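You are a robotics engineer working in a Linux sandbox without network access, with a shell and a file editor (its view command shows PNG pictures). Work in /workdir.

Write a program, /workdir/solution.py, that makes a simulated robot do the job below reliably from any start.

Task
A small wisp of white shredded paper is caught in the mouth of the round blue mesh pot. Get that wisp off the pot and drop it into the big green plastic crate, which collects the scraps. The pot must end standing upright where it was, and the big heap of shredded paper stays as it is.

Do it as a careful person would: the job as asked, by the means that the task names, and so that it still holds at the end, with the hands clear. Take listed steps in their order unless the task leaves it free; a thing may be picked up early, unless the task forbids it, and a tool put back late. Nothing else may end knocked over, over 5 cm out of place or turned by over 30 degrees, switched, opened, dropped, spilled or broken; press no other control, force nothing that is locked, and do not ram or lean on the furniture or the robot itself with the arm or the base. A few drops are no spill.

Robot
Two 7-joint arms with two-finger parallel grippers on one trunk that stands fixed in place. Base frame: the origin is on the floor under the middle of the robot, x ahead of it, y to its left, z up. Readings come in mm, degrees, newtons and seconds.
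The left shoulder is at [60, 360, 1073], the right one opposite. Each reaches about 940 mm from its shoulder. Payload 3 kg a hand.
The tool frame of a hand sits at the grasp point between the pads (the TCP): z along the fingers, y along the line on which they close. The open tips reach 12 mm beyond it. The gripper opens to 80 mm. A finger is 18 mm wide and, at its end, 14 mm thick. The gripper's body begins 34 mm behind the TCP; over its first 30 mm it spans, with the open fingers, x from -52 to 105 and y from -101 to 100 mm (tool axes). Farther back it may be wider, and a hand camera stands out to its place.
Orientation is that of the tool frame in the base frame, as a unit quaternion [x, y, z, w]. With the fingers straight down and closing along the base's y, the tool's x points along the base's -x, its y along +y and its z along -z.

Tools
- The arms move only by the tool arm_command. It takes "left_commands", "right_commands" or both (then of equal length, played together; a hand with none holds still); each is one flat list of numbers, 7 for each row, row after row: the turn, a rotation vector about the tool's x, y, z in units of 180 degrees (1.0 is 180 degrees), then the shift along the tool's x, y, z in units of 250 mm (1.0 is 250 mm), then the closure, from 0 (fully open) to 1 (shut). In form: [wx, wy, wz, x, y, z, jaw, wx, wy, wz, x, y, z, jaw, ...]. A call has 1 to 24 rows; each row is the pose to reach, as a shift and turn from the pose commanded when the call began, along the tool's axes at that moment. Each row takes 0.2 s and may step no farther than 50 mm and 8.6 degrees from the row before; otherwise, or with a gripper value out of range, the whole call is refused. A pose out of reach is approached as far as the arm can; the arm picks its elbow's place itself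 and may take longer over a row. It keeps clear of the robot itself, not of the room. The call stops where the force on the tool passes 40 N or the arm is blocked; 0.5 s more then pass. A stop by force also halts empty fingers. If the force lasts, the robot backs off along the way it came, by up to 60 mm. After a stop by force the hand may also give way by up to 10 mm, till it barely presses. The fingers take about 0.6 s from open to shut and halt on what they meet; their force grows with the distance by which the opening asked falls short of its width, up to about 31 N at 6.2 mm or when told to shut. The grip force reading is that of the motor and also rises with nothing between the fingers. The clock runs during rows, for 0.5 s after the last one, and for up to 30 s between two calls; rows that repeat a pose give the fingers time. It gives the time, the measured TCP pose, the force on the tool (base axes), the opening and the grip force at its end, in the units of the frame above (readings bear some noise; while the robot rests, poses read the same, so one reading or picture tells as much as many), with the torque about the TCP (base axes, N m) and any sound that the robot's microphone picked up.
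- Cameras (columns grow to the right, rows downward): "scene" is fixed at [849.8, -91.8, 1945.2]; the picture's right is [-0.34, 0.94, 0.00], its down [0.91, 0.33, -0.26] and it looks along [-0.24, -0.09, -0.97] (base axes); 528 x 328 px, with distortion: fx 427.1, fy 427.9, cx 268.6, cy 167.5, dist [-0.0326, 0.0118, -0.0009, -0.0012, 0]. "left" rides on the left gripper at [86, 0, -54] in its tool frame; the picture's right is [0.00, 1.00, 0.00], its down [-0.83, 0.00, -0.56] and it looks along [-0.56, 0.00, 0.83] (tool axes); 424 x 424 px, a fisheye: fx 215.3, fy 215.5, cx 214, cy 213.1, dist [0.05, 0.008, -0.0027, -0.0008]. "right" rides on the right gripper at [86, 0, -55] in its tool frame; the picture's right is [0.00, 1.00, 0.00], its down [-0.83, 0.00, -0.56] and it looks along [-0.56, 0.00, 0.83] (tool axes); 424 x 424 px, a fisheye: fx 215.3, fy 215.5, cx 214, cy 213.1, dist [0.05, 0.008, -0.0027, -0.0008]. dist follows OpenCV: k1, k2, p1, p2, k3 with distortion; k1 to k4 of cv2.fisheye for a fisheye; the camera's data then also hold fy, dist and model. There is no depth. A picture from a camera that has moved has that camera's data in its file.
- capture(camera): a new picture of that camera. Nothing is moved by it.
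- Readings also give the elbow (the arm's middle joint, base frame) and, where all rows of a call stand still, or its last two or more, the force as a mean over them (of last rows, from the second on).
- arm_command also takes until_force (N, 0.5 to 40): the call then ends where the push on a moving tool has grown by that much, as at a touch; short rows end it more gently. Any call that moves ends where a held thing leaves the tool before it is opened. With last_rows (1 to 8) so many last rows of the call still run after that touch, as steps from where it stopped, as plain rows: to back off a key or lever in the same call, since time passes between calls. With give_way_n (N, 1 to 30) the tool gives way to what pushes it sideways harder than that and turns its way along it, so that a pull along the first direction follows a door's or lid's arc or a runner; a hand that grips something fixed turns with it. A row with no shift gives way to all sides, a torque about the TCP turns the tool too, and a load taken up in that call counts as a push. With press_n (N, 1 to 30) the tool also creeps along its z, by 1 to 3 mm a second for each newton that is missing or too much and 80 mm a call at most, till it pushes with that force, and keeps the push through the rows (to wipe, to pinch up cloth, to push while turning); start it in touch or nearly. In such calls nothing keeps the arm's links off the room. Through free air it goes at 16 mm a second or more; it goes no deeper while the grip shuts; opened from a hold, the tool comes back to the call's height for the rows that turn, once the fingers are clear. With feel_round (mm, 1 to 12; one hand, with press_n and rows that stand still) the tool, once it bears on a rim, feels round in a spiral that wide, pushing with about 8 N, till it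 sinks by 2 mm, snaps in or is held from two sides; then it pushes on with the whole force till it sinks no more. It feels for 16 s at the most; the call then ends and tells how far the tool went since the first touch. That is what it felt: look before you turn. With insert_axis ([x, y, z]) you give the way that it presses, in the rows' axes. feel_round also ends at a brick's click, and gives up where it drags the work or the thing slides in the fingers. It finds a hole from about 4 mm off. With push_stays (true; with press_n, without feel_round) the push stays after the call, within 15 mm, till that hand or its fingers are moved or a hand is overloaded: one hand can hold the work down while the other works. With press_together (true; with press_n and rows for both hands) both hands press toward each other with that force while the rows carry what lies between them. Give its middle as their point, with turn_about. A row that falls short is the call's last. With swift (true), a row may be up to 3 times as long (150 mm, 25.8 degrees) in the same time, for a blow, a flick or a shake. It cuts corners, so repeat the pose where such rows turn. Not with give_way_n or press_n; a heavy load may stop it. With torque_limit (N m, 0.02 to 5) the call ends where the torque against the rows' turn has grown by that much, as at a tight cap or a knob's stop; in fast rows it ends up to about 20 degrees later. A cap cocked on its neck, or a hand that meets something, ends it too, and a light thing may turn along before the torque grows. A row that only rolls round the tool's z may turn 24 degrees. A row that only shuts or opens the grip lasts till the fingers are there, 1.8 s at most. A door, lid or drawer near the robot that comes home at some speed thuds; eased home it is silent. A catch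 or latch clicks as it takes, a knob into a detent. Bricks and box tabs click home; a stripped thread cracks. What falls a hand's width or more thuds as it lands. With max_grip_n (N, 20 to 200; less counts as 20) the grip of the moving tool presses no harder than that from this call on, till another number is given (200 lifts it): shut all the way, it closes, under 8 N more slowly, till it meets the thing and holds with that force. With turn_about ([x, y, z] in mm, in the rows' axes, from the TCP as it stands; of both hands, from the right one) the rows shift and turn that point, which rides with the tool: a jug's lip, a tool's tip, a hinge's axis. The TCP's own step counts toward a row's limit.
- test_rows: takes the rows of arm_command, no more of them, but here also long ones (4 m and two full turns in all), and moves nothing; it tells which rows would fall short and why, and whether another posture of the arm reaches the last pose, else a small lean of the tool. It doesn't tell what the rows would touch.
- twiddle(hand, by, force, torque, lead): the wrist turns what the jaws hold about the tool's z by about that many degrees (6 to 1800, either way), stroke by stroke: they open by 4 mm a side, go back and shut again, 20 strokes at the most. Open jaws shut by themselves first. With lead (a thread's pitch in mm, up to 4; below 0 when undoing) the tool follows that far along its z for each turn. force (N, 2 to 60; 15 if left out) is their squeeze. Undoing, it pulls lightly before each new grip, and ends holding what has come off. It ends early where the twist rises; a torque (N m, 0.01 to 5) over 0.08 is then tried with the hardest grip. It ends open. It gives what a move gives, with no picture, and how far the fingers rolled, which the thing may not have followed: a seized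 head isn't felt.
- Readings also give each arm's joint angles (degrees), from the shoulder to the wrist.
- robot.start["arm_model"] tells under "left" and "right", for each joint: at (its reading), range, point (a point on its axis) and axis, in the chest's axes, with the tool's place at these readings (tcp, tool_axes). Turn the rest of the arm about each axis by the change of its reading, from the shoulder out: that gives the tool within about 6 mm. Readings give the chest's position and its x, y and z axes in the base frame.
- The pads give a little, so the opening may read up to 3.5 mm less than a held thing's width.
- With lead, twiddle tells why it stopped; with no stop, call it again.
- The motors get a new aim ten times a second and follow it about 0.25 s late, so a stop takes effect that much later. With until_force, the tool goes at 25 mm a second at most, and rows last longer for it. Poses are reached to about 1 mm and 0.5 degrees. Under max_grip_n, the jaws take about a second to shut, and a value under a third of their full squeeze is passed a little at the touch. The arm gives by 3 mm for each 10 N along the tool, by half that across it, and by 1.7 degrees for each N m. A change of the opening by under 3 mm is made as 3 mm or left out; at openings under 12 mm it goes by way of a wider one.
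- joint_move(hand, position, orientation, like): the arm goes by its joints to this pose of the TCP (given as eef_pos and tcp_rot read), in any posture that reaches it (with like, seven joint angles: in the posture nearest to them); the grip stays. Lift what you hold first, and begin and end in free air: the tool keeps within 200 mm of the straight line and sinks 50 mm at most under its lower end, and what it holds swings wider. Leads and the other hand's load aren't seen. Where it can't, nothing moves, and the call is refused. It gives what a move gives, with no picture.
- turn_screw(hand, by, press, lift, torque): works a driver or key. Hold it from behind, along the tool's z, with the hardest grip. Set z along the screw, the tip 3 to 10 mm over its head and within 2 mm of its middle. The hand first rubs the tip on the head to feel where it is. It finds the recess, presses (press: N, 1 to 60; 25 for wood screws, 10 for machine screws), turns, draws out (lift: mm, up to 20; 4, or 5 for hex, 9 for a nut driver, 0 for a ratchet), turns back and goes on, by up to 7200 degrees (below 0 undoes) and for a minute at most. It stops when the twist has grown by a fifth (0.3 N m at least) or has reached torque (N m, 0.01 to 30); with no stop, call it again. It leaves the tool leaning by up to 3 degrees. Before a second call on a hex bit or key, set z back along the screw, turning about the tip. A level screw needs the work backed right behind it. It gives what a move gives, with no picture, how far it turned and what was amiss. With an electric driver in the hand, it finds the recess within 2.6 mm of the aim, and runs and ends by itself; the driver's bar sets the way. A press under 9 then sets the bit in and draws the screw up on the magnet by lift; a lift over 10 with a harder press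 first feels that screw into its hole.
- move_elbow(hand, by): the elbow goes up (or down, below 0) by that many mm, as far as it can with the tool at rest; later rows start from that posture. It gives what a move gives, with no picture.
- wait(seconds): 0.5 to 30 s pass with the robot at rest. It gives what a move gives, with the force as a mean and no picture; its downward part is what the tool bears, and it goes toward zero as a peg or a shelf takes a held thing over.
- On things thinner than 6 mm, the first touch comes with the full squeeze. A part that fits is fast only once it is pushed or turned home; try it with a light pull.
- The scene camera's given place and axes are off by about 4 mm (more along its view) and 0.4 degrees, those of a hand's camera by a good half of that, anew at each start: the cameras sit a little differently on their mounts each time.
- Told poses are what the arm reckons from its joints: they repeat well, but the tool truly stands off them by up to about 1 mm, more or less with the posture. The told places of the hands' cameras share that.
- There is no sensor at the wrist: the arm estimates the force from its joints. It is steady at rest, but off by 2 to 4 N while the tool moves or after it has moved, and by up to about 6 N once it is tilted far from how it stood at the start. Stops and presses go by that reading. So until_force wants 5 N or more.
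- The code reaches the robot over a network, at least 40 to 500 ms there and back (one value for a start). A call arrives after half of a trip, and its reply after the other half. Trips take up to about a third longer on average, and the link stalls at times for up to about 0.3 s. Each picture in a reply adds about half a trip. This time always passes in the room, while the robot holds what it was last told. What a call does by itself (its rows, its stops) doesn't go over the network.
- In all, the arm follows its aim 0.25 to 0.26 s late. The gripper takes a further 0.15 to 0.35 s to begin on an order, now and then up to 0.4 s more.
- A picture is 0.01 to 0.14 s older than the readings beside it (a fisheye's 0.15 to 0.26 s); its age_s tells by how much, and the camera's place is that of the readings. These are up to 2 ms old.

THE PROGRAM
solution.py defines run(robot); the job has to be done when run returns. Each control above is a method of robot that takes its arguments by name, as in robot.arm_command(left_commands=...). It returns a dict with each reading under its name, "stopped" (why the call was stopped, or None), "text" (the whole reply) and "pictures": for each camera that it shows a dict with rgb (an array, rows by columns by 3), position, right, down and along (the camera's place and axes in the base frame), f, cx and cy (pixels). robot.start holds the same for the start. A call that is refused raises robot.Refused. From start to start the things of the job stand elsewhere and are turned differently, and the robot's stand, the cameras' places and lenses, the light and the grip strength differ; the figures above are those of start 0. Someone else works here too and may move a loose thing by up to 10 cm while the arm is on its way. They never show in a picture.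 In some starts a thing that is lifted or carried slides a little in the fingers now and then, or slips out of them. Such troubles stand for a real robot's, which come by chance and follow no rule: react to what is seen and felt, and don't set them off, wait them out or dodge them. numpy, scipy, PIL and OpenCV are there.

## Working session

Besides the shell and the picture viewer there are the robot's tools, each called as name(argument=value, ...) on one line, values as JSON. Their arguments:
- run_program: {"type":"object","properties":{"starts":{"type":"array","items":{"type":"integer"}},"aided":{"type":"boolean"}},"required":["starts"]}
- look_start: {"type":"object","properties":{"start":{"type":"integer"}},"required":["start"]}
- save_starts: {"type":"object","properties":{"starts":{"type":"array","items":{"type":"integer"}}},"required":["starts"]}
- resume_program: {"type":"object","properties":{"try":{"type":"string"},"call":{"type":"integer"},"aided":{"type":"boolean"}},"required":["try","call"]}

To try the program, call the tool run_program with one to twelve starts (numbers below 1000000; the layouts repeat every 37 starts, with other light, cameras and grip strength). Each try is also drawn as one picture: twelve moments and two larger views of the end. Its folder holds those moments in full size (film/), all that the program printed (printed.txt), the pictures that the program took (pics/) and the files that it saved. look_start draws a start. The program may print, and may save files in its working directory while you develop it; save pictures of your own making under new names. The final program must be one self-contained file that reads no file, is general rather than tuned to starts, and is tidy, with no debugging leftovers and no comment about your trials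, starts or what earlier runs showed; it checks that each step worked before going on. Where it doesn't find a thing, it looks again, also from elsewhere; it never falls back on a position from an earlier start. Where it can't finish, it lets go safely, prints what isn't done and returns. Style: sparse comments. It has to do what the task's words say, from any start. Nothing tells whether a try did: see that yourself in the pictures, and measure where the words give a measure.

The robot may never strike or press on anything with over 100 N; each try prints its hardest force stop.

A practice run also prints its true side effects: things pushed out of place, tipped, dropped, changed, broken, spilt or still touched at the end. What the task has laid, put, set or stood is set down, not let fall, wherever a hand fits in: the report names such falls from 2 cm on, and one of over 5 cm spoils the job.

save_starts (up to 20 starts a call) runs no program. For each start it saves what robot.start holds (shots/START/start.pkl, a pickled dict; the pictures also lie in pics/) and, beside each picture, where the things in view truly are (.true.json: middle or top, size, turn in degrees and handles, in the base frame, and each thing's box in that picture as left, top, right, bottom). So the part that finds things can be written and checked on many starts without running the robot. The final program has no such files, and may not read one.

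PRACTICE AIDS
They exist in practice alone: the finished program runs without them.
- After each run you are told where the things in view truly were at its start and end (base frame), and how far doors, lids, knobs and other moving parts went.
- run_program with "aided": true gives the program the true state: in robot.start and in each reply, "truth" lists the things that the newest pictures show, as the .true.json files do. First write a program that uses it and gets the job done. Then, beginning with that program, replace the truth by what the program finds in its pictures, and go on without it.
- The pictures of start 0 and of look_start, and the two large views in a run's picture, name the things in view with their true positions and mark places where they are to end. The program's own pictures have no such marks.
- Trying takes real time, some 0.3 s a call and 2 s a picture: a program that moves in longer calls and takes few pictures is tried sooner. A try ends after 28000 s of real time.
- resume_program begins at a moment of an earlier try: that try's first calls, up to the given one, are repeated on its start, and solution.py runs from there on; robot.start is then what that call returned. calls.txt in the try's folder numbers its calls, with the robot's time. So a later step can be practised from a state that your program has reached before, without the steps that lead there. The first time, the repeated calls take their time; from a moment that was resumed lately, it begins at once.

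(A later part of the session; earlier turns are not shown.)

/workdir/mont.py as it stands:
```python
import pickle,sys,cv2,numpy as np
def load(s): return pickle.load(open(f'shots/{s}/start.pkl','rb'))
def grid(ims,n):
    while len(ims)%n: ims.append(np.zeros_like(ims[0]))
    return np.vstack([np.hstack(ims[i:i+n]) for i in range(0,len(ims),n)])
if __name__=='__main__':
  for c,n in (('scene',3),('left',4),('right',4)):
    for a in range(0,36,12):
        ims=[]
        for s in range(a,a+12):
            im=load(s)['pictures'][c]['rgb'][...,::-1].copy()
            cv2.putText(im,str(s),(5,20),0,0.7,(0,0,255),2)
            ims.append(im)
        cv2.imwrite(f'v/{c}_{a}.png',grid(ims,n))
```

View /workdir/v/a.png

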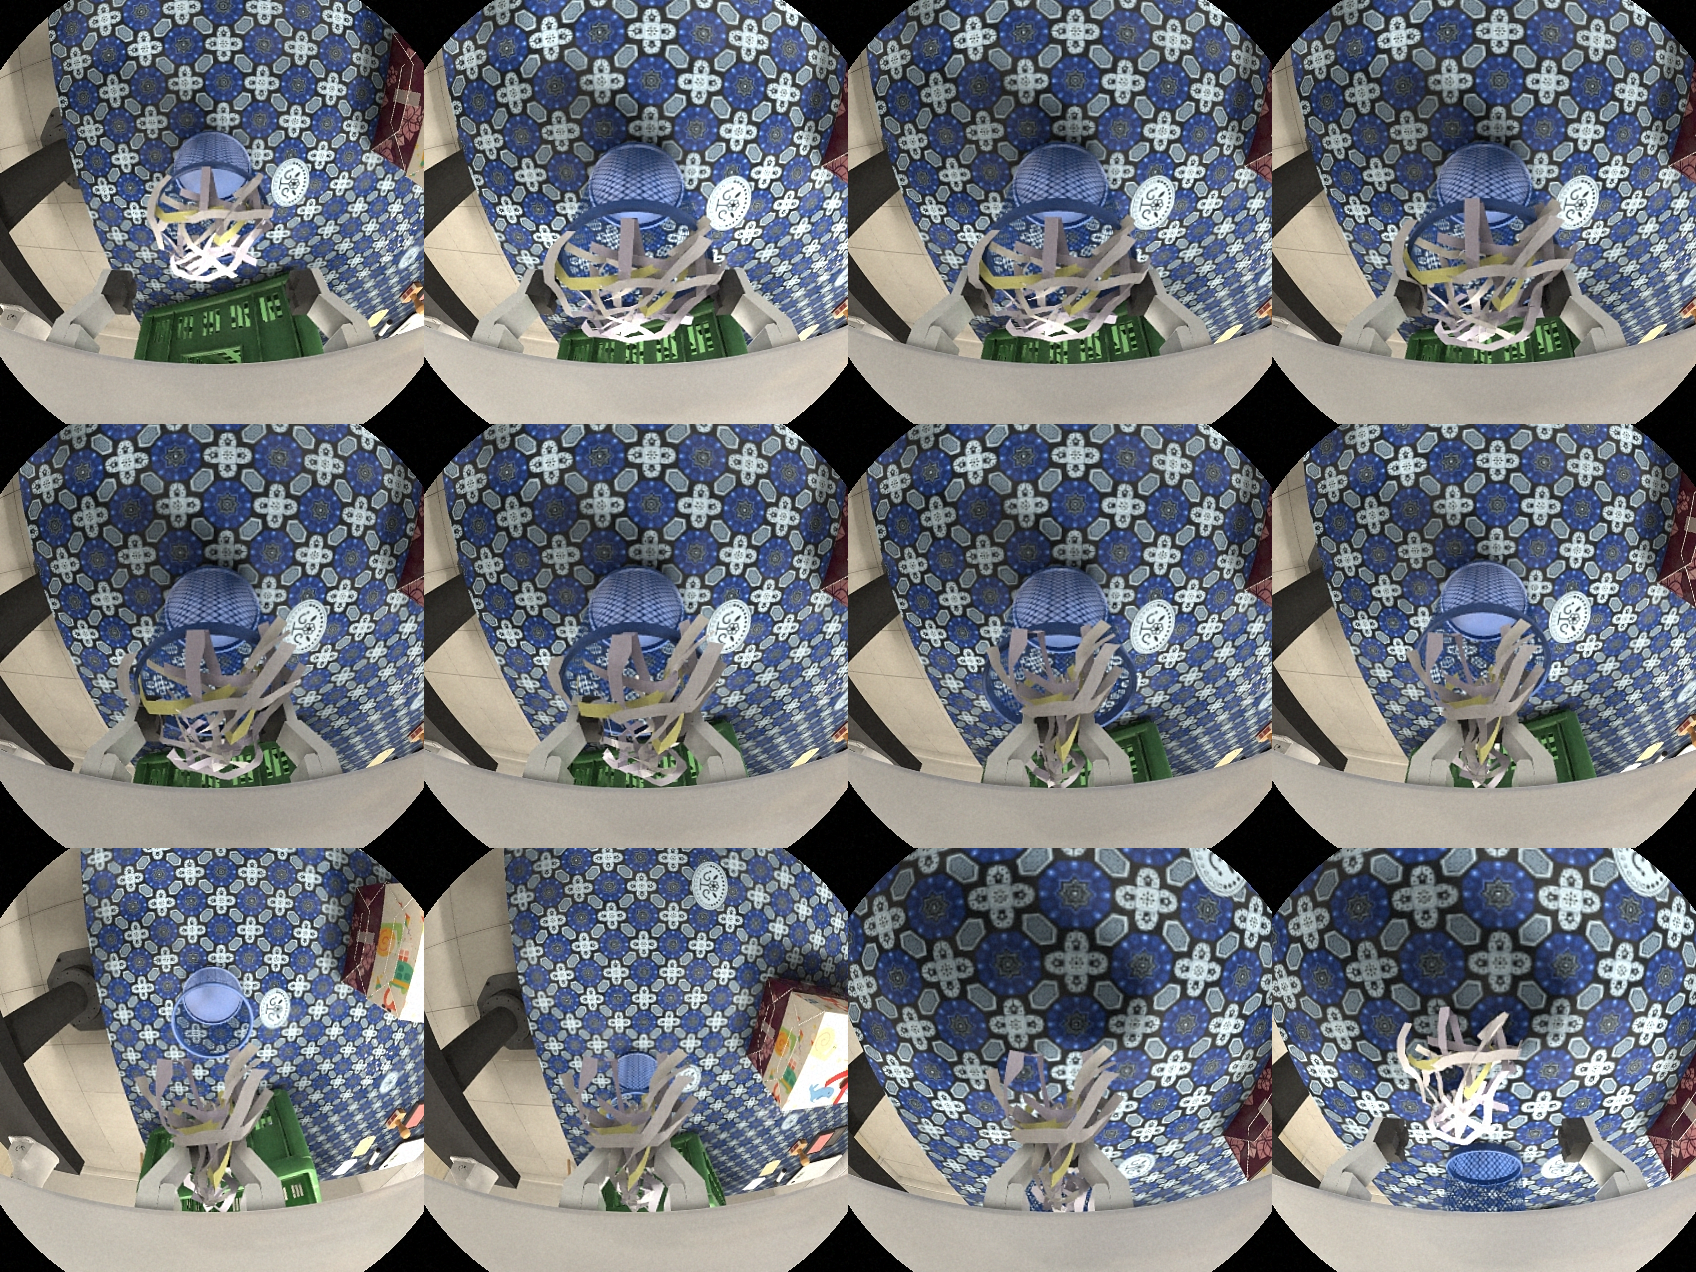

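View /workdir/runs/004_start0/film.png

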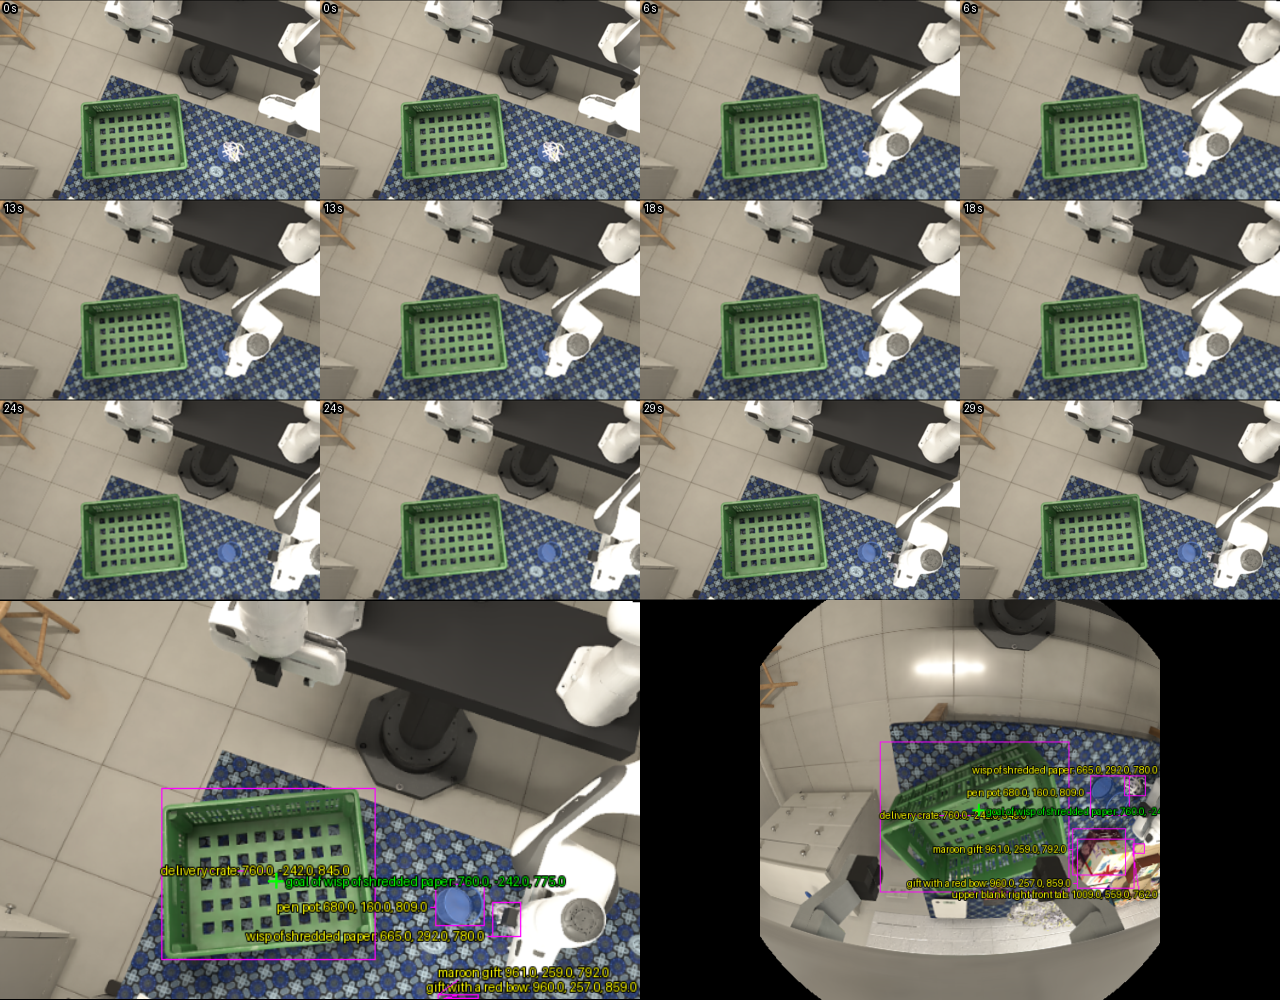

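```bash
cd /workdir; cat > base.py <<'E'
import numpy as np, pickle
from scipy.spatial.transform import Rotation as Rot
DOWN=Rot.from_quat([0,1,0,0])
LOG=[]
def log(*a):
    open('log.txt','a').write(' '.join(str(x) for x in a)+'\n')
def yawed(a): return Rot.from_euler('z',a,degrees=True)*DOWN
def leaned(a,heading,t):
    h=np.radians(heading)
    return Rot.from_rotvec(np.radians(t)*np.array([np.sin(h),-np.cos(h),0]))*yawed(a)
class Arm:
    def __init__(s,robot,hand):
        s.r=robot; s.h=hand; s.last=robot.start
        s.p=np.array(robot.start[hand+'_eef_pos'],float); s.R=Rot.from_quat(robot.start[hand+'_tcp_rot']); s.jaw=0
    def go(s,p=None,R=None,jaw=None,step=40,hold=0,**kw):
        p=s.p if p is None else p
        R=s.R if R is None else R
        jaw=s.jaw if jaw is None else jaw
        d=s.R.inv().apply(np.array(p,float)-s.p); w=(s.R.inv()*R).as_rotvec()
        n=max(1,int(np.ceil(max(np.linalg.norm(d)/step,np.degrees(np.linalg.norm(w))/8))))
        rows=[]
        for i in list(range(1,n+1))+[n]*hold:
            rows+=list(w*i/n/np.pi)+list(d*i/n/250)+[jaw]
        s.last=L=s.r.arm_command(**{s.h+'_commands':[float(x) for x in rows]},**kw)
        s.p=np.array(p,float); s.R=R; s.jaw=jaw
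        h=s.h
        if L['stopped']:
            s.p=np.array(L[h+'_eef_pos']); s.R=Rot.from_quat(L[h+'_tcp_rot'])
        log(L['time'],h,np.round(p),L[h+'_eef_pos'],L[h+'_contact_force'],'w',L[h+'_gripper_width'],L[h+'_finger_force'],L['stopped'],[ (k,v) for k,v in L.items() if 'sound' in k or 'hear' in k])
        if L['stopped']: log(L['text'])
        return s.last
T={}
OUT=[]
def see(robot,cam,tag):
    c=robot.capture(camera=cam); c['tag']=tag; OUT.append(c)
    for t in c.get('truth',[]):
        if t['name'][:3] in('wis','pen','del'):
            if t['name'][:3] not in T or T[t['name'][:3]]['centre']!=t['centre']: log('     ',tag,t['name'][:3],t['centre'],t.get('yaw'),t.get('tilt'),t.get('top_z'))
            T[t['name'][:3]]=t
    return c
E
cat base.py > solution.py; cat >> solution.py <<'E'
def run(robot):
  try:
    for t in robot.start['truth']: T[t['name'][:3]]=t
    log({k:v['centre'] for k,v in T.items()})
    OUT.append(dict(robot.start,tag='start'))
    a=Arm(robot,'left'); b=Arm(robot,'right')
    b.go([400,-520,1230])
    see(robot,'scene','parked'); see(robot,'right','parked')
    W=lambda: np.array(T['wis']['centre'])
    a.go(W()+[0,60,190],yawed(-90)); see(robot,'left','hi')
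    a.go(W()+[0,-60,140],yawed(-90)); see(robot,'left','top')
    a.go(W()+[0,0,110],yawed(-90)); see(robot,'left','mid')
    a.go(W()+[0,0,55],yawed(-90)); see(robot,'left','low')
    w=W()
    a.go([w[0],w[1],874],step=15); see(robot,'left','at')
    a.go(jaw=1,max_grip_n=20); see(robot,'left','shut')
    a.go(a.p+[0,0,30],step=10); see(robot,'left','lift')
    a.go([w[0],w[1],1000],step=25); see(robot,'left','up');  see(robot,'scene','up')
    c=np.array(T['del']['centre'][:2]); y=np.radians(T['del']['yaw']); M=np.array([[np.cos(y),-np.sin(y)],[np.sin(y),np.cos(y)]])
    sh=np.array([60,360])
    q=c+M@np.clip(M.T@(sh-c),[-100,-50],[100,50])
    d=np.linalg.norm(q-sh); hd=np.degrees(np.arctan2(*(q-sh)[::-1]))
    tilt=float(np.clip((d-760)/3,0,40))
    log('dist',d,'tilt',tilt)
    a.go([q[0],q[1],1000],leaned(-90,hd,tilt),step=25); see(robot,'left','over'); see(robot,'scene','over')
    a.go([q[0],q[1],930],step=25); see(robot,'left','in')
    a.go(jaw=0,hold=2); see(robot,'left','open')
    a.go([q[0],q[1],1020],step=25); see(robot,'left','out')
    a.go([450,300,1200],yawed(0)); see(robot,'left','end'); see(robot,'scene','end'); see(robot,'right','end')
  finally:
    pickle.dump(OUT,open('out.pkl','wb'))
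E
```

```text
(no output)
```

run_program(starts=[1,2,3,4,5,6,7,8,9,10,11,12], aided=true)

```text
start 1: the program ran to its end; ended at 41 s after 33 calls; force stops 0; side effects: none; picture: runs/005_start1/film.png
truly, at the start (base frame, mm): wisp of shredded paper middle [680.0, 110.0, 865.0], turned -90.0 degrees; delivery crate middle [686.0, -270.0, 845.0], turned 81.0 degrees; pen pot middle [680.0, 110.0, 809.0], turned -90.0 degrees
truly, at the end (base frame, mm): wisp of shredded paper middle [664.0, -146.0, 793.0]; delivery crate middle [686.0, -270.0, 845.0], turned 81.0 degrees

start 2: the program ran to its end; ended at 40 s after 33 calls; force stops 0; side effects: none; picture: runs/005_start2/film.png
truly, at the start (base frame, mm): wisp of shredded paper middle [630.0, 160.0, 865.0], turned -90.0 degrees; delivery crate middle [697.0, -276.0, 845.0], turned -152.0 degrees; pen pot middle [630.0, 160.0, 809.0], turned -90.0 degrees; gift with a red bow middle [910.0, 257.0, 859.0], turned -89.0 degrees
truly, at the end (base frame, mm): wisp of shredded paper middle [591.0, -309.0, 792.0]; delivery crate middle [697.0, -276.0, 845.0], turned -152.0 degrees

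start 3: the program ran to its end; ended at 38 s after 33 calls; force stops 0; side effects: none; picture: runs/005_start3/film.png
truly, at the start (base frame, mm): wisp of shredded paper middle [730.0, 110.0, 865.0], turned -90.0 degrees; delivery crate middle [759.0, -305.0, 845.0], turned -50.0 degrees; pen pot middle [730.0, 110.0, 809.0], turned -90.0 degrees
truly, at the end (base frame, mm): wisp of shredded paper middle [660.0, -288.0, 792.0]; delivery crate middle [759.0, -305.0, 845.0], turned -50.0 degrees

start 4: the program ran to its end; ended at 29 s after 33 calls; force stops 0; side effects: none; picture: runs/005_start4/film.png
truly, at the start (base frame, mm): wisp of shredded paper middle [680.0, 210.0, 865.0], turned -90.0 degrees; delivery crate middle [703.0, -45.0, 845.0], turned 8.0 degrees; pen pot middle [680.0, 210.0, 809.0], turned -90.0 degrees
truly, at the end (base frame, mm): wisp of shredded paper middle [587.0, 17.0, 793.0]; delivery crate middle [703.0, -45.0, 845.0], turned 8.0 degrees

start 5: the program ran to its end; ended at 38 s after 33 calls; force stops 0; side effects: none; picture: runs/005_start5/film.png
truly, at the start (base frame, mm): wisp of shredded paper middle [680.0, 160.0, 865.0], turned -90.0 degrees; delivery crate middle [719.0, -192.0, 845.0], turned 94.0 degrees
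truly, at the end (base frame, mm): wisp of shredded paper middle [653.0, -79.0, 792.0]; delivery crate middle [719.0, -192.0, 845.0], turned 94.0 degrees

start 6: the program ran to its end; ended at 33 s after 33 calls; force stops 0; side effects: none; picture: runs/005_start6/film.png
truly, at the start (base frame, mm): wisp of shredded paper middle [680.0, 160.0, 865.0], turned -90.0 degrees; delivery crate middle [705.0, -207.0, 845.0], turned 175.0 degrees; pen pot middle [680.0, 160.0, 809.0], turned -90.0 degrees
truly, at the end (base frame, mm): wisp of shredded paper middle [613.0, -180.0, 793.0]; delivery crate middle [705.0, -207.0, 845.0], turned 175.0 degrees

start 7: the program ran to its end; ended at 41 s after 33 calls; force stops 0; side effects: none; picture: runs/005_start7/film.png
truly, at the start (base frame, mm): wisp of shredded paper middle [630.0, 210.0, 865.0], turned -90.0 degrees; delivery crate middle [662.0, -260.0, 845.0], turned -13.0 degrees
truly, at the end (base frame, mm): wisp of shredded paper middle [565.0, -206.0, 792.0]; delivery crate middle [662.0, -260.0, 845.0], turned -12.0 degrees; pen pot middle [630.0, 210.0, 809.0], turned -90.0 degrees

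start 8: the program ran to its end; ended at 31 s after 33 calls; force stops 0; side effects: none; picture: runs/005_start8/film.png
truly, at the start (base frame, mm): wisp of shredded paper middle [680.0, 210.0, 865.0], turned -90.0 degrees; delivery crate middle [685.0, -115.0, 845.0], turned 85.0 degrees; pen pot middle [680.0, 210.0, 809.0], turned -90.0 degrees
truly, at the end (base frame, mm): wisp of shredded paper middle [632.0, 4.0, 792.0]; delivery crate middle [685.0, -115.0, 845.0], turned 85.0 degrees

start 9: the program ran to its end; ended at 34 s after 33 calls; force stops 0; side effects: none; picture: runs/005_start9/film.png
truly, at the start (base frame, mm): wisp of shredded paper middle [680.0, 160.0, 865.0], turned -90.0 degrees; delivery crate middle [734.0, -227.0, 845.0], turned -42.0 degrees; pen pot middle [680.0, 160.0, 809.0], turned -90.0 degrees
truly, at the end (base frame, mm): wisp of shredded paper middle [637.0, -201.0, 792.0]; delivery crate middle [734.0, -227.0, 845.0], turned -42.0 degrees

start 10: the program ran to its end; ended at 29 s after 33 calls; force stops 0; side effects: none; picture: runs/005_start10/film.png
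truly, at the start (base frame, mm): wisp of shredded paper middle [630.0, 160.0, 865.0], turned -90.0 degrees; delivery crate middle [655.0, -233.0, 845.0], turned 86.0 degrees; pen pot middle [630.0, 160.0, 809.0], turned -90.0 degrees
truly, at the end (base frame, mm): wisp of shredded paper middle [601.0, -119.0, 792.0]; delivery crate middle [655.0, -233.0, 845.0], turned 86.0 degrees

start 11: the program ran to its end; ended at 50 s after 33 calls; force stops 0; side effects: none; picture: runs/005_start11/film.png
truly, at the start (base frame, mm): wisp of shredded paper middle [630.0, 160.0, 865.0], turned -90.0 degrees; delivery crate middle [684.0, -322.0, 845.0], turned -177.0 degrees; pen pot middle [630.0, 160.0, 809.0], turned -90.0 degrees
truly, at the end (base frame, mm): wisp of shredded paper middle [585.0, -306.0, 792.0]; delivery crate middle [684.0, -322.0, 845.0], turned -177.0 degrees

start 12: the program ran to its end; ended at 38 s after 33 calls; force stops 0; side effects: none; picture: runs/005_start12/film.png
truly, at the start (base frame, mm): wisp of shredded paper middle [680.0, 160.0, 865.0], turned -90.0 degrees; delivery crate middle [751.0, -242.0, 845.0], turned 134.0 degrees; pen pot middle [680.0, 160.0, 809.0], turned -90.0 degrees
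truly, at the end (base frame, mm): wisp of shredded paper middle [637.0, -202.0, 792.0]; delivery crate middle [751.0, -242.0, 845.0], turned 134.0 degrees
```

```bash
cd /workdir; cut -c1-170 runs/005_start11/log.txt; for s in 1 2 3 4 5 6 7 8 9 10 12; do echo == $s; grep -E " (shut|lift|up|over|in|open|end) wis|dist" runs/005_start$s/log.txt | awk '{$1=$1};1' | sed 's/None//g; s/wis//; s/\.0//g' | tr '\n' ';'; echo; grep -E "^[0-9]" runs/005_start$s/log.txt | grep -v "None \[\]" | cut -c1-200; grep -o "w [0-9]\.[0-9] " runs/005_start$s/log.txt | tr '\n' ' '; done
```

```text
{'wis': [630.0, 160.0, 865.0], 'del': [684.0, -322.0, 845.0], 'pen': [630.0, 160.0, 809.0]}
2.1 right [ 400 -520 1230] [399.4, -520.1, 1229.7] [-0.8, -0.6, -0.9] w 80.0 0.0 None []
7.0 left [ 630.  220. 1055.] [630.1, 219.5, 1054.6] [0.7, 0.8, 0.4] w 80.0 0.0 None []
9.5 left [ 630.  100. 1005.] [630.3, 100.0, 1004.7] [2.1, 1.2, 0.1] w 80.0 0.0 None []
11.6 left [630. 160. 975.] [629.6, 160.0, 975.1] [0.8, -0.6, -0.3] w 80.0 0.0 None []
13.6 left [630. 160. 920.] [630.0, 159.7, 919.9] [-0.3, -0.2, -0.1] w 80.0 0.1 None []
16.1 left [630. 160. 874.] [629.8, 160.4, 874.0] [0.2, -0.1, 0.5] w 80.0 0.1 None []
23.2 left [630. 160. 874.] [629.7, 160.4, 874.3] [0.3, -0.3, 0.3] w 1.8 22.0 None []
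      shut wis [628.0, 169.0, 877.0] None None 899.0
25.5 left [630. 160. 904.] [629.8, 160.2, 903.7] [0.5, 1.3, -1.6] w 1.8 21.9 None []
      lift wis [627.0, 168.0, 908.0] None None 930.0
28.0 left [ 630.  160. 1000.] [629.5, 159.9, 999.7] [0.7, 0.3, -0.5] w 1.8 22.1 None []
      up wis [627.0, 168.0, 1003.0] None None 1027.0
dist 823.4909596069316 tilt 21.16365320231053
33.9 left [ 582. -277. 1000.] [582.1, -276.7, 1000.6] [1.0, 1.3, -0.2] w 1.8 22.0 None []
      over wis [578.0, -269.0, 1000.0] None None 1036.0
36.8 left [ 582. -277.  930.] [581.5, -277.0, 930.9] [0.6, -0.2, -0.3] w 1.8 22.0 None []
      in wis [579.0, -268.0, 930.0] None None 966.0
40.0 left [ 582. -277.  930.] [581.8, -277.1, 930.2] [0.5, -0.7, -1.3] w 79.8 0.0 None []
      open wis [585.0, -306.0, 792.0] None None 811.0
42.4 left [ 582. -277. 1020.] [581.3, -277.5, 1020.3] [0.6, 0.2, -0.4] w 79.8 0.0 None []
48.0 left [ 450  300 1200] [450.1, 299.1, 1200.2] [1.1, -0.2, -0.7] w 79.8 0.0 None []
== 1
shut  [678, 115, 876]   898;lift  [680, 116, 908]   929;up  [681, 116, 1005]   1026;up  [681, 117, 1004]   1026;dist 790.3974966365084 tilt 10.132498878836145;over  [652, -157, 1003]   1029;over  [652, -157, 1002]   1029;in  [652, -157, 933]   961;open  [664, -146, 793]   811;
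w 2.0  w 2.0  w 2.2  w 2.0  w 2.0  == 2
shut  [626, 168, 876]   898;lift  [627, 169, 907]   928;up  [629, 169, 1002]   1025;up  [630, 169, 1002]   1025;dist 82702692861909 tilt 22.334230953969683;over  [582, -271, 997]   1034;in  [582, -271, 927]   964;open  [591, -309, 792]   810;
w 2.0  w 2.0  w 2.0  w 2.0  w 2.0  == 3
shut  [725, 118, 878]   899;lift  [726, 119, 907]   930;up  [725, 119, 1003]   1027;up  [726, 119, 1002]   1027;dist 860.6853377983942 tilt 33.56177926613142;over  [655, -251, 997]   1034;over  [655, -250, 997]   1034;in  [655, -251, 929]   967;open  [660, -287, 792]   811;
w 2.0  w 2.0  w 2.0  w 2.0  w 2.0  == 4
shut  [676, 216, 877]   899;lift  [675, 216, 906]   928;up  [676, 216, 1004]   1026;dist 651.8004758834053 tilt 0;over  [592, -3, 1003]   1025;in  [593, -4, 933]   955;open  [589, 18, 794]   813;
w 2.0  w 2.0  w 2.0  w 2.0  w 2.0  == 5
shut  [681, 169, 876]   899;lift  [680, 169, 905]   927;up  [680, 170, 1002]   1024;dist 755.162970523842 tilt 0;over  [659, -88, 1004]   1026;in  [660, -88, 934]   955;open  [654, -79, 792]   810;
w 1.8  w 2.0  w 2.0  w 1.8  w 1.8  == 6
shut  [678, 168, 877]   900;lift  [679, 168, 906]   929;up  [675, 168, 1001]   1026;dist 748.8382527248474 tilt 0;over  [604, -140, 1001]   1025;over  [605, -140, 1001]   1024;in  [605, -140, 931]   955;open  [614, -179, 793]   811;
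w 2.0  w 2.0  w 2.0  w 2.0  w 2.0  == 7
shut  [632, 219, 877]   900;lift  [631, 219, 907]   930;up  [631, 220, 1003]   1026;dist 753.1447556187553 tilt 0;over  [572, -180, 1003]   1026;in  [573, -180, 934]   955;open  [565, -206, 792]   810;
w 2.0  w 2.0  w 2.0  w 2.0  w 2.0  == 8
shut  [680, 219, 875]   896;lift  [680, 218, 906]   928;up  [679, 219, 1002]   1024;dist 691.812044643264 tilt 0;over  [642, -3, 1003]   1024;in  [641, -3, 933]   955;open  [632, 4, 792]   811;
w 1.8  w 1.8  w 1.8  w 1.8  w 1.8  == 9
shut  [678, 168, 876]   898;lift  [677, 170, 906]   930;up  [676, 169, 1003]   1026;up  [676, 169, 1002]   1026;dist 793.6592783044134 tilt 11.219759434804473;over  [646, -162, 1000]   1030;in  [647, -162, 929]   959;open  [638, -200, 792]   811;
w 1.9  w 1.9  w 1.9  w 1.9  w 1.9  == 10
shut  [630, 169, 877]   900;lift  [631, 169, 907]   930;up  [630, 169, 1003]   1026;dist 738191759915521 tilt 0;over  [612, -121, 1002]   1025;in  [613, -121, 932]   956;open  [601, -119, 792]   811;
w 2.0  w 2.0  w 2.0  w 2.0  w 2.0  == 12
shut  [680, 169, 878]   900;lift  [677, 168, 907]   931;up  [676, 168, 1003]   1027;dist 813.5642291423732 tilt 17.85474304745772;over  [640, -196, 999]   1033;over  [640, -196, 1000]   1032;in  [641, -196, 930]   962;open  [637, -202, 792]   812;
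w 1.9  w 1.9  w 1.8  w 1.8  w 1.8  
```

run_program(starts=[13,14,15,16,17,18,19,20,21,22,23,24], aided=true)

```text
start 13: the program ran to its end; ended at 30 s after 33 calls; force stops 0; side effects: none; picture: runs/006_start13/film.png
truly, at the start (base frame, mm): wisp of shredded paper middle [730.0, 160.0, 865.0], turned -90.0 degrees; delivery crate middle [753.0, -143.0, 845.0], turned 19.0 degrees
truly, at the end (base frame, mm): wisp of shredded paper middle [623.0, -132.0, 791.0]; delivery crate middle [753.0, -143.0, 845.0], turned 19.0 degrees

start 14: the program ran to its end; ended at 32 s after 33 calls; force stops 0; side effects: none; picture: runs/006_start14/film.png
truly, at the start (base frame, mm): wisp of shredded paper middle [730.0, 160.0, 865.0], turned -90.0 degrees; delivery crate middle [753.0, -133.0, 845.0], turned -152.0 degrees; pen pot middle [730.0, 160.0, 809.0], turned -90.0 degrees
truly, at the end (base frame, mm): wisp of shredded paper middle [633.0, -126.0, 791.0]; delivery crate middle [753.0, -133.0, 845.0], turned -152.0 degrees

start 15: the program ran to its end; ended at 31 s after 33 calls; force stops 0; side effects: none; picture: runs/006_start15/film.png
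truly, at the start (base frame, mm): wisp of shredded paper middle [680.0, 160.0, 865.0], turned -90.0 degrees; delivery crate middle [649.0, -306.0, 845.0], turned 79.0 degrees; pen pot middle [680.0, 160.0, 809.0], turned -90.0 degrees
truly, at the end (base frame, mm): wisp of shredded paper middle [616.0, -198.0, 792.0]; delivery crate middle [649.0, -306.0, 845.0], turned 79.0 degrees

start 16: the program ran to its end; ended at 32 s after 33 calls; force stops 0; side effects: none; picture: runs/006_start16/film.png
truly, at the start (base frame, mm): wisp of shredded paper middle [730.0, 160.0, 865.0], turned -90.0 degrees; delivery crate middle [745.0, -325.0, 845.0], turned 167.0 degrees
truly, at the end (base frame, mm): wisp of shredded paper middle [621.0, -320.0, 792.0]; delivery crate middle [745.0, -325.0, 845.0], turned 167.0 degrees

start 17: the program ran to its end; ended at 32 s after 33 calls; force stops 0; side effects: none; picture: runs/006_start17/film.png
truly, at the start (base frame, mm): wisp of shredded paper middle [680.0, 160.0, 865.0], turned -90.0 degrees; delivery crate middle [704.0, -277.0, 845.0], turned 131.0 degrees; pen pot middle [680.0, 160.0, 809.0], turned -90.0 degrees
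truly, at the end (base frame, mm): wisp of shredded paper middle [607.0, -231.0, 793.0]; delivery crate middle [704.0, -277.0, 845.0], turned 131.0 degrees

start 18: the program ran to its end; ended at 36 s after 33 calls; force stops 0; side effects: none; picture: runs/006_start18/film.png
truly, at the start (base frame, mm): wisp of shredded paper middle [730.0, 160.0, 865.0], turned -90.0 degrees; delivery crate middle [779.0, -201.0, 845.0], turned 22.0 degrees; pen pot middle [730.0, 160.0, 809.0], turned -90.0 degrees
truly, at the end (base frame, mm): wisp of shredded paper middle [657.0, -260.0, 792.0]; delivery crate middle [779.0, -201.0, 845.0], turned 22.0 degrees

start 19: the program ran to its end; ended at 33 s after 33 calls; force stops 0; side effects: none; picture: runs/006_start19/film.png
truly, at the start (base frame, mm): wisp of shredded paper middle [630.0, 110.0, 865.0], turned -90.0 degrees; delivery crate middle [714.0, -189.0, 845.0], turned 95.0 degrees
truly, at the end (base frame, mm): wisp of shredded paper middle [651.0, -65.0, 792.0]; delivery crate middle [714.0, -189.0, 845.0], turned 95.0 degrees

start 20: the program ran to its end; ended at 33 s after 33 calls; force stops 0; side effects: none; picture: runs/006_start20/film.png
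truly, at the start (base frame, mm): wisp of shredded paper middle [630.0, 160.0, 865.0], turned -90.0 degrees; delivery crate middle [633.0, -134.0, 845.0], turned 100.0 degrees; pen pot middle [630.0, 160.0, 809.0], turned -90.0 degrees
truly, at the end (base frame, mm): wisp of shredded paper middle [552.0, -55.0, 792.0]; delivery crate middle [633.0, -134.0, 845.0], turned 100.0 degrees

start 21: the program ran to its end; ended at 35 s after 33 calls; force stops 0; side effects: none; picture: runs/006_start21/film.png
truly, at the start (base frame, mm): wisp of shredded paper middle [680.0, 160.0, 865.0], turned -90.0 degrees; delivery crate middle [730.0, -203.0, 845.0], turned -123.0 degrees; pen pot middle [680.0, 160.0, 809.0], turned -90.0 degrees
truly, at the end (base frame, mm): wisp of shredded paper middle [760.0, -115.0, 792.0]; delivery crate middle [730.0, -203.0, 845.0], turned -123.0 degrees

start 22: the program ran to its end; ended at 32 s after 33 calls; force stops 0; side effects: none; picture: runs/006_start22/film.png
truly, at the start (base frame, mm): wisp of shredded paper middle [680.0, 210.0, 865.0], turned -90.0 degrees; delivery crate middle [721.0, -101.0, 845.0], turned -29.0 degrees; pen pot middle [680.0, 210.0, 809.0], turned -90.0 degrees
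truly, at the end (base frame, mm): wisp of shredded paper middle [650.0, 1.0, 792.0]; delivery crate middle [721.0, -101.0, 845.0], turned -29.0 degrees

start 23: the program ran to its end; ended at 34 s after 33 calls; force stops 0; side effects: none; picture: runs/006_start23/film.png
truly, at the start (base frame, mm): wisp of shredded paper middle [630.0, 210.0, 865.0], turned -90.0 degrees; delivery crate middle [657.0, -208.0, 845.0], turned -157.0 degrees
truly, at the end (base frame, mm): wisp of shredded paper middle [530.0, -203.0, 792.0]; delivery crate middle [657.0, -208.0, 845.0], turned -157.0 degrees; pen pot middle [630.0, 210.0, 809.0], turned -90.0 degrees

start 24: the program ran to its end; ended at 31 s after 33 calls; force stops 0; side effects: none; picture: runs/006_start24/film.png
truly, at the start (base frame, mm): wisp of shredded paper middle [680.0, 160.0, 865.0], turned -90.0 degrees; delivery crate middle [703.0, -193.0, 845.0], turned 22.0 degrees; pen pot middle [680.0, 160.0, 809.0], turned -90.0 degrees
truly, at the end (base frame, mm): wisp of shredded paper middle [578.0, -170.0, 792.0]; delivery crate middle [703.0, -193.0, 845.0], turned 22.0 degrees
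```

run_program(starts=[25,26,27,28,29,30,31,32,33,34,35,36], aided=true)

```text
start 25: the program ran to its end; ended at 43 s after 33 calls; force stops 0; side effects: none; picture: runs/007_start25/film.png
truly, at the start (base frame, mm): wisp of shredded paper middle [680.0, 160.0, 865.0], turned -90.0 degrees; delivery crate middle [731.0, -110.0, 845.0], turned -22.0 degrees; pen pot middle [680.0, 160.0, 809.0], turned -90.0 degrees
truly, at the end (base frame, mm): wisp of shredded paper middle [653.0, -12.0, 792.0]; delivery crate middle [731.0, -110.0, 845.0], turned -22.0 degrees

start 26: the program ran to its end; ended at 32 s after 33 calls; force stops 0; side effects: none; picture: runs/007_start26/film.png
truly, at the start (base frame, mm): wisp of shredded paper middle [680.0, 160.0, 865.0], turned -90.0 degrees; delivery crate middle [685.0, -271.0, 845.0], turned -126.0 degrees; pen pot middle [680.0, 160.0, 809.0], turned -90.0 degrees
truly, at the end (base frame, mm): wisp of shredded paper middle [711.0, -188.0, 792.0]; delivery crate middle [685.0, -271.0, 845.0], turned -126.0 degrees

start 27: the program ran to its end; ended at 43 s after 33 calls; force stops 0; side effects: none; picture: runs/007_start27/film.png
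truly, at the start (base frame, mm): wisp of shredded paper middle [680.0, 210.0, 865.0], turned -90.0 degrees; delivery crate middle [676.0, -109.0, 845.0], turned 97.0 degrees
truly, at the end (base frame, mm): wisp of shredded paper middle [602.0, -16.0, 792.0]; delivery crate middle [676.0, -109.0, 845.0], turned 97.0 degrees

start 28: the program ran to its end; ended at 33 s after 33 calls; force stops 0; side effects: none; picture: runs/007_start28/film.png
truly, at the start (base frame, mm): wisp of shredded paper middle [630.0, 160.0, 865.0], turned -90.0 degrees; delivery crate middle [643.0, -135.0, 845.0], turned 15.0 degrees; pen pot middle [630.0, 160.0, 809.0], turned -90.0 degrees
truly, at the end (base frame, mm): wisp of shredded paper middle [523.0, -113.0, 792.0]; delivery crate middle [643.0, -135.0, 845.0], turned 15.0 degrees

start 29: the program ran to its end; ended at 37 s after 33 calls; force stops 0; side effects: none; picture: runs/007_start29/film.png
truly, at the start (base frame, mm): wisp of shredded paper middle [680.0, 210.0, 865.0], turned -90.0 degrees; delivery crate middle [703.0, -140.0, 845.0], turned 11.0 degrees
truly, at the end (base frame, mm): wisp of shredded paper middle [589.0, -116.0, 792.0]; delivery crate middle [703.0, -140.0, 845.0], turned 11.0 degrees

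start 30: the program ran to its end; ended at 41 s after 33 calls; force stops 0; side effects: none; picture: runs/007_start30/film.png
truly, at the start (base frame, mm): wisp of shredded paper middle [680.0, 110.0, 865.0], turned -90.0 degrees; delivery crate middle [739.0, -202.0, 845.0], turned -118.0 degrees; pen pot middle [680.0, 110.0, 809.0], turned -90.0 degrees
truly, at the end (base frame, mm): wisp of shredded paper middle [757.0, -126.0, 793.0]; delivery crate middle [739.0, -202.0, 845.0], turned -118.0 degrees

start 31: the program ran to its end; ended at 32 s after 33 calls; force stops 0; side effects: none; picture: runs/007_start31/film.png
truly, at the start (base frame, mm): wisp of shredded paper middle [630.0, 210.0, 865.0], turned -90.0 degrees; delivery crate middle [709.0, -230.0, 845.0], turned 1.0 degrees
truly, at the end (base frame, mm): wisp of shredded paper middle [597.0, -187.0, 792.0]; delivery crate middle [709.0, -230.0, 845.0], turned 1.0 degrees; pen pot middle [630.0, 210.0, 809.0], turned -90.0 degrees

start 32: the program ran to its end; ended at 39 s after 33 calls; force stops 0; side effects: none; picture: runs/007_start32/film.png
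truly, at the start (base frame, mm): wisp of shredded paper middle [630.0, 160.0, 865.0], turned -90.0 degrees; delivery crate middle [662.0, -326.0, 845.0], turned 10.0 degrees; pen pot middle [630.0, 160.0, 809.0], turned -90.0 degrees
truly, at the end (base frame, mm): wisp of shredded paper middle [556.0, -330.0, 793.0]; delivery crate middle [662.0, -326.0, 845.0], turned 10.0 degrees

start 33: the program ran to its end; ended at 36 s after 33 calls; force stops 0; side effects: none; picture: runs/007_start33/film.png
truly, at the start (base frame, mm): wisp of shredded paper middle [730.0, 210.0, 865.0], turned -90.0 degrees; delivery crate middle [762.0, -81.0, 845.0], turned -5.0 degrees; pen pot middle [730.0, 210.0, 809.0], turned -90.0 degrees
truly, at the end (base frame, mm): wisp of shredded paper middle [654.0, -24.0, 791.0]; delivery crate middle [762.0, -81.0, 845.0], turned -5.0 degrees

start 34: the program ran to its end; ended at 33 s after 33 calls; force stops 0; side effects: none; picture: runs/007_start34/film.png
truly, at the start (base frame, mm): wisp of shredded paper middle [630.0, 210.0, 865.0], turned -90.0 degrees; delivery crate middle [659.0, -193.0, 845.0], turned 20.0 degrees; pen pot middle [630.0, 210.0, 809.0], turned -90.0 degrees
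truly, at the end (base frame, mm): wisp of shredded paper middle [510.0, -215.0, 792.0]; delivery crate middle [659.0, -193.0, 845.0], turned 20.0 degrees; pen pot middle [630.0, 210.0, 809.0], turned -90.0 degrees

start 35: the program ran to its end; ended at 31 s after 33 calls; force stops 0; side effects: none; picture: runs/007_start35/film.png
truly, at the start (base frame, mm): wisp of shredded paper middle [730.0, 160.0, 865.0], turned -90.0 degrees; delivery crate middle [766.0, -232.0, 845.0], turned -137.0 degrees
truly, at the end (base frame, mm): wisp of shredded paper middle [659.0, -301.0, 792.0]; delivery crate middle [766.0, -232.0, 845.0], turned -137.0 degrees

start 36: the program ran to its end; ended at 44 s after 33 calls; force stops 0; side effects: none; picture: runs/007_start36/film.png
truly, at the start (base frame, mm): wisp of shredded paper middle [630.0, 210.0, 865.0], turned -90.0 degrees; delivery crate middle [622.0, -94.0, 845.0], turned -6.0 degrees; pen pot middle [630.0, 210.0, 809.0], turned -90.0 degrees
truly, at the end (base frame, mm): wisp of shredded paper middle [524.0, -30.0, 793.0]; delivery crate middle [622.0, -94.0, 845.0], turned -6.0 degrees; pen pot middle [630.0, 210.0, 809.0], turned -90.0 degrees
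```

```bash
cd /workdir; for d in runs/00[567]_*; do echo -n "$d: "; grep -E " (parked|hi|top|mid|low|at|shut|lift|up|over|in|open|out|end) (pen|del)" $d/log.txt | awk '{$1=$1};1'| cut -c1-50 | tr '\n' ';' ; grep -E " (up) wis" $d/log.txt | head -1 | cut -c1-50; grep -E "^[0-9]" $d/log.txt | grep -v "None \[\]" | cut -c1-200; done | cut -c1-220; python3 - <<'E'
import pickle,cv2,numpy as np
from mont import grid
o=pickle.load(open('runs/006_start16/out.pkl','rb'))
ims=[]
for x in o[1:]:
    for c,p in x['pictures'].items():
        im=cv2.resize(p['rgb'][...,::-1],(424,424 if c!='scene' else 263)); im=np.vstack([im,np.zeros((424-len(im),424,3),np.uint8)])
        cv2.putText(im,x['tag']+' '+c,(5,20),0,0.6,(0,0,255),2); ims.append(cv2.resize(im,(340,340)))
cv2.imwrite('v/a.png',grid(ims,5))
E
```

```text
runs/005_start1:       up wis [681.0, 116.0, 1005.0] None None 1026
runs/005_start10:       up wis [630.0, 169.0, 1003.0] None None 1026
runs/005_start11:       up wis [627.0, 168.0, 1003.0] None None 1027
runs/005_start12:       up wis [676.0, 168.0, 1003.0] None None 1027
runs/005_start2:       up wis [629.0, 169.0, 1002.0] None None 1025
runs/005_start3:       up wis [725.0, 119.0, 1003.0] None None 1027
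runs/005_start4:       up wis [676.0, 216.0, 1004.0] None None 1026
runs/005_start5: hi pen [680.0, 160.0, 809.0] -90.0 0 None;      up wis [680.0, 170.0, 1002.0] None None 1024
runs/005_start6:       up wis [675.0, 168.0, 1001.0] None None 1026
runs/005_start7: hi pen [630.0, 210.0, 809.0] -90.0 0 None;      up wis [631.0, 220.0, 1003.0] None None 1026
runs/005_start8:       up wis [679.0, 219.0, 1002.0] None None 1024
runs/005_start9:       up wis [676.0, 169.0, 1003.0] None None 1026
runs/006_start13: hi pen [730.0, 160.0, 809.0] -90.0 0 None;      up wis [729.0, 169.0, 1001.0] None None 1024
runs/006_start14:       up wis [728.0, 169.0, 1003.0] None None 1025
runs/006_start15:       up wis [679.0, 168.0, 1001.0] None None 1025
runs/006_start16: hi pen [730.0, 160.0, 809.0] -90.0 0 None;      up wis [728.0, 169.0, 1001.0] None None 1025
runs/006_start17:       up wis [676.0, 168.0, 1002.0] None None 1024
runs/006_start18:       up wis [728.0, 169.0, 1002.0] None None 1026
runs/006_start19: hi pen [630.0, 110.0, 809.0] -90.0 0 None;      up wis [631.0, 119.0, 1003.0] None None 1025
runs/006_start20:       up wis [628.0, 170.0, 1003.0] None None 1026
runs/006_start21:       up wis [681.0, 168.0, 1002.0] None None 1025
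runs/006_start22:       up wis [680.0, 219.0, 1003.0] None None 1025
runs/006_start23: hi pen [630.0, 210.0, 809.0] -90.0 0 None;      up wis [629.0, 219.0, 1003.0] None None 1026
runs/006_start24:       up wis [679.0, 169.0, 1003.0] None None 1025
runs/007_start25:       up wis [678.0, 169.0, 999.0] None None 1026.
runs/007_start26:       up wis [677.0, 167.0, 1000.0] None None 1024
runs/007_start27: hi pen [680.0, 210.0, 809.0] -90.0 0 None;      up wis [678.0, 219.0, 1001.0] None None 1026
runs/007_start28:       up wis [628.0, 170.0, 1002.0] None None 1026
runs/007_start29: hi pen [680.0, 210.0, 809.0] -90.0 0 None;      up wis [682.0, 220.0, 1002.0] None None 1026
runs/007_start30:       up wis [680.0, 116.0, 1004.0] None None 1025
runs/007_start31: hi pen [630.0, 210.0, 809.0] -90.0 0 None;      up wis [630.0, 219.0, 1003.0] None None 1027
runs/007_start32:       up wis [627.0, 167.0, 1003.0] None None 1025
runs/007_start33:       up wis [728.0, 219.0, 1001.0] None None 1025
runs/007_start34:       up wis [628.0, 220.0, 1003.0] None None 1026
runs/007_start35: hi pen [730.0, 160.0, 809.0] -90.0 0 None;      up wis [726.0, 170.0, 1002.0] None None 1024
runs/007_start36:       up wis [625.0, 216.0, 1003.0] None None 1028
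```

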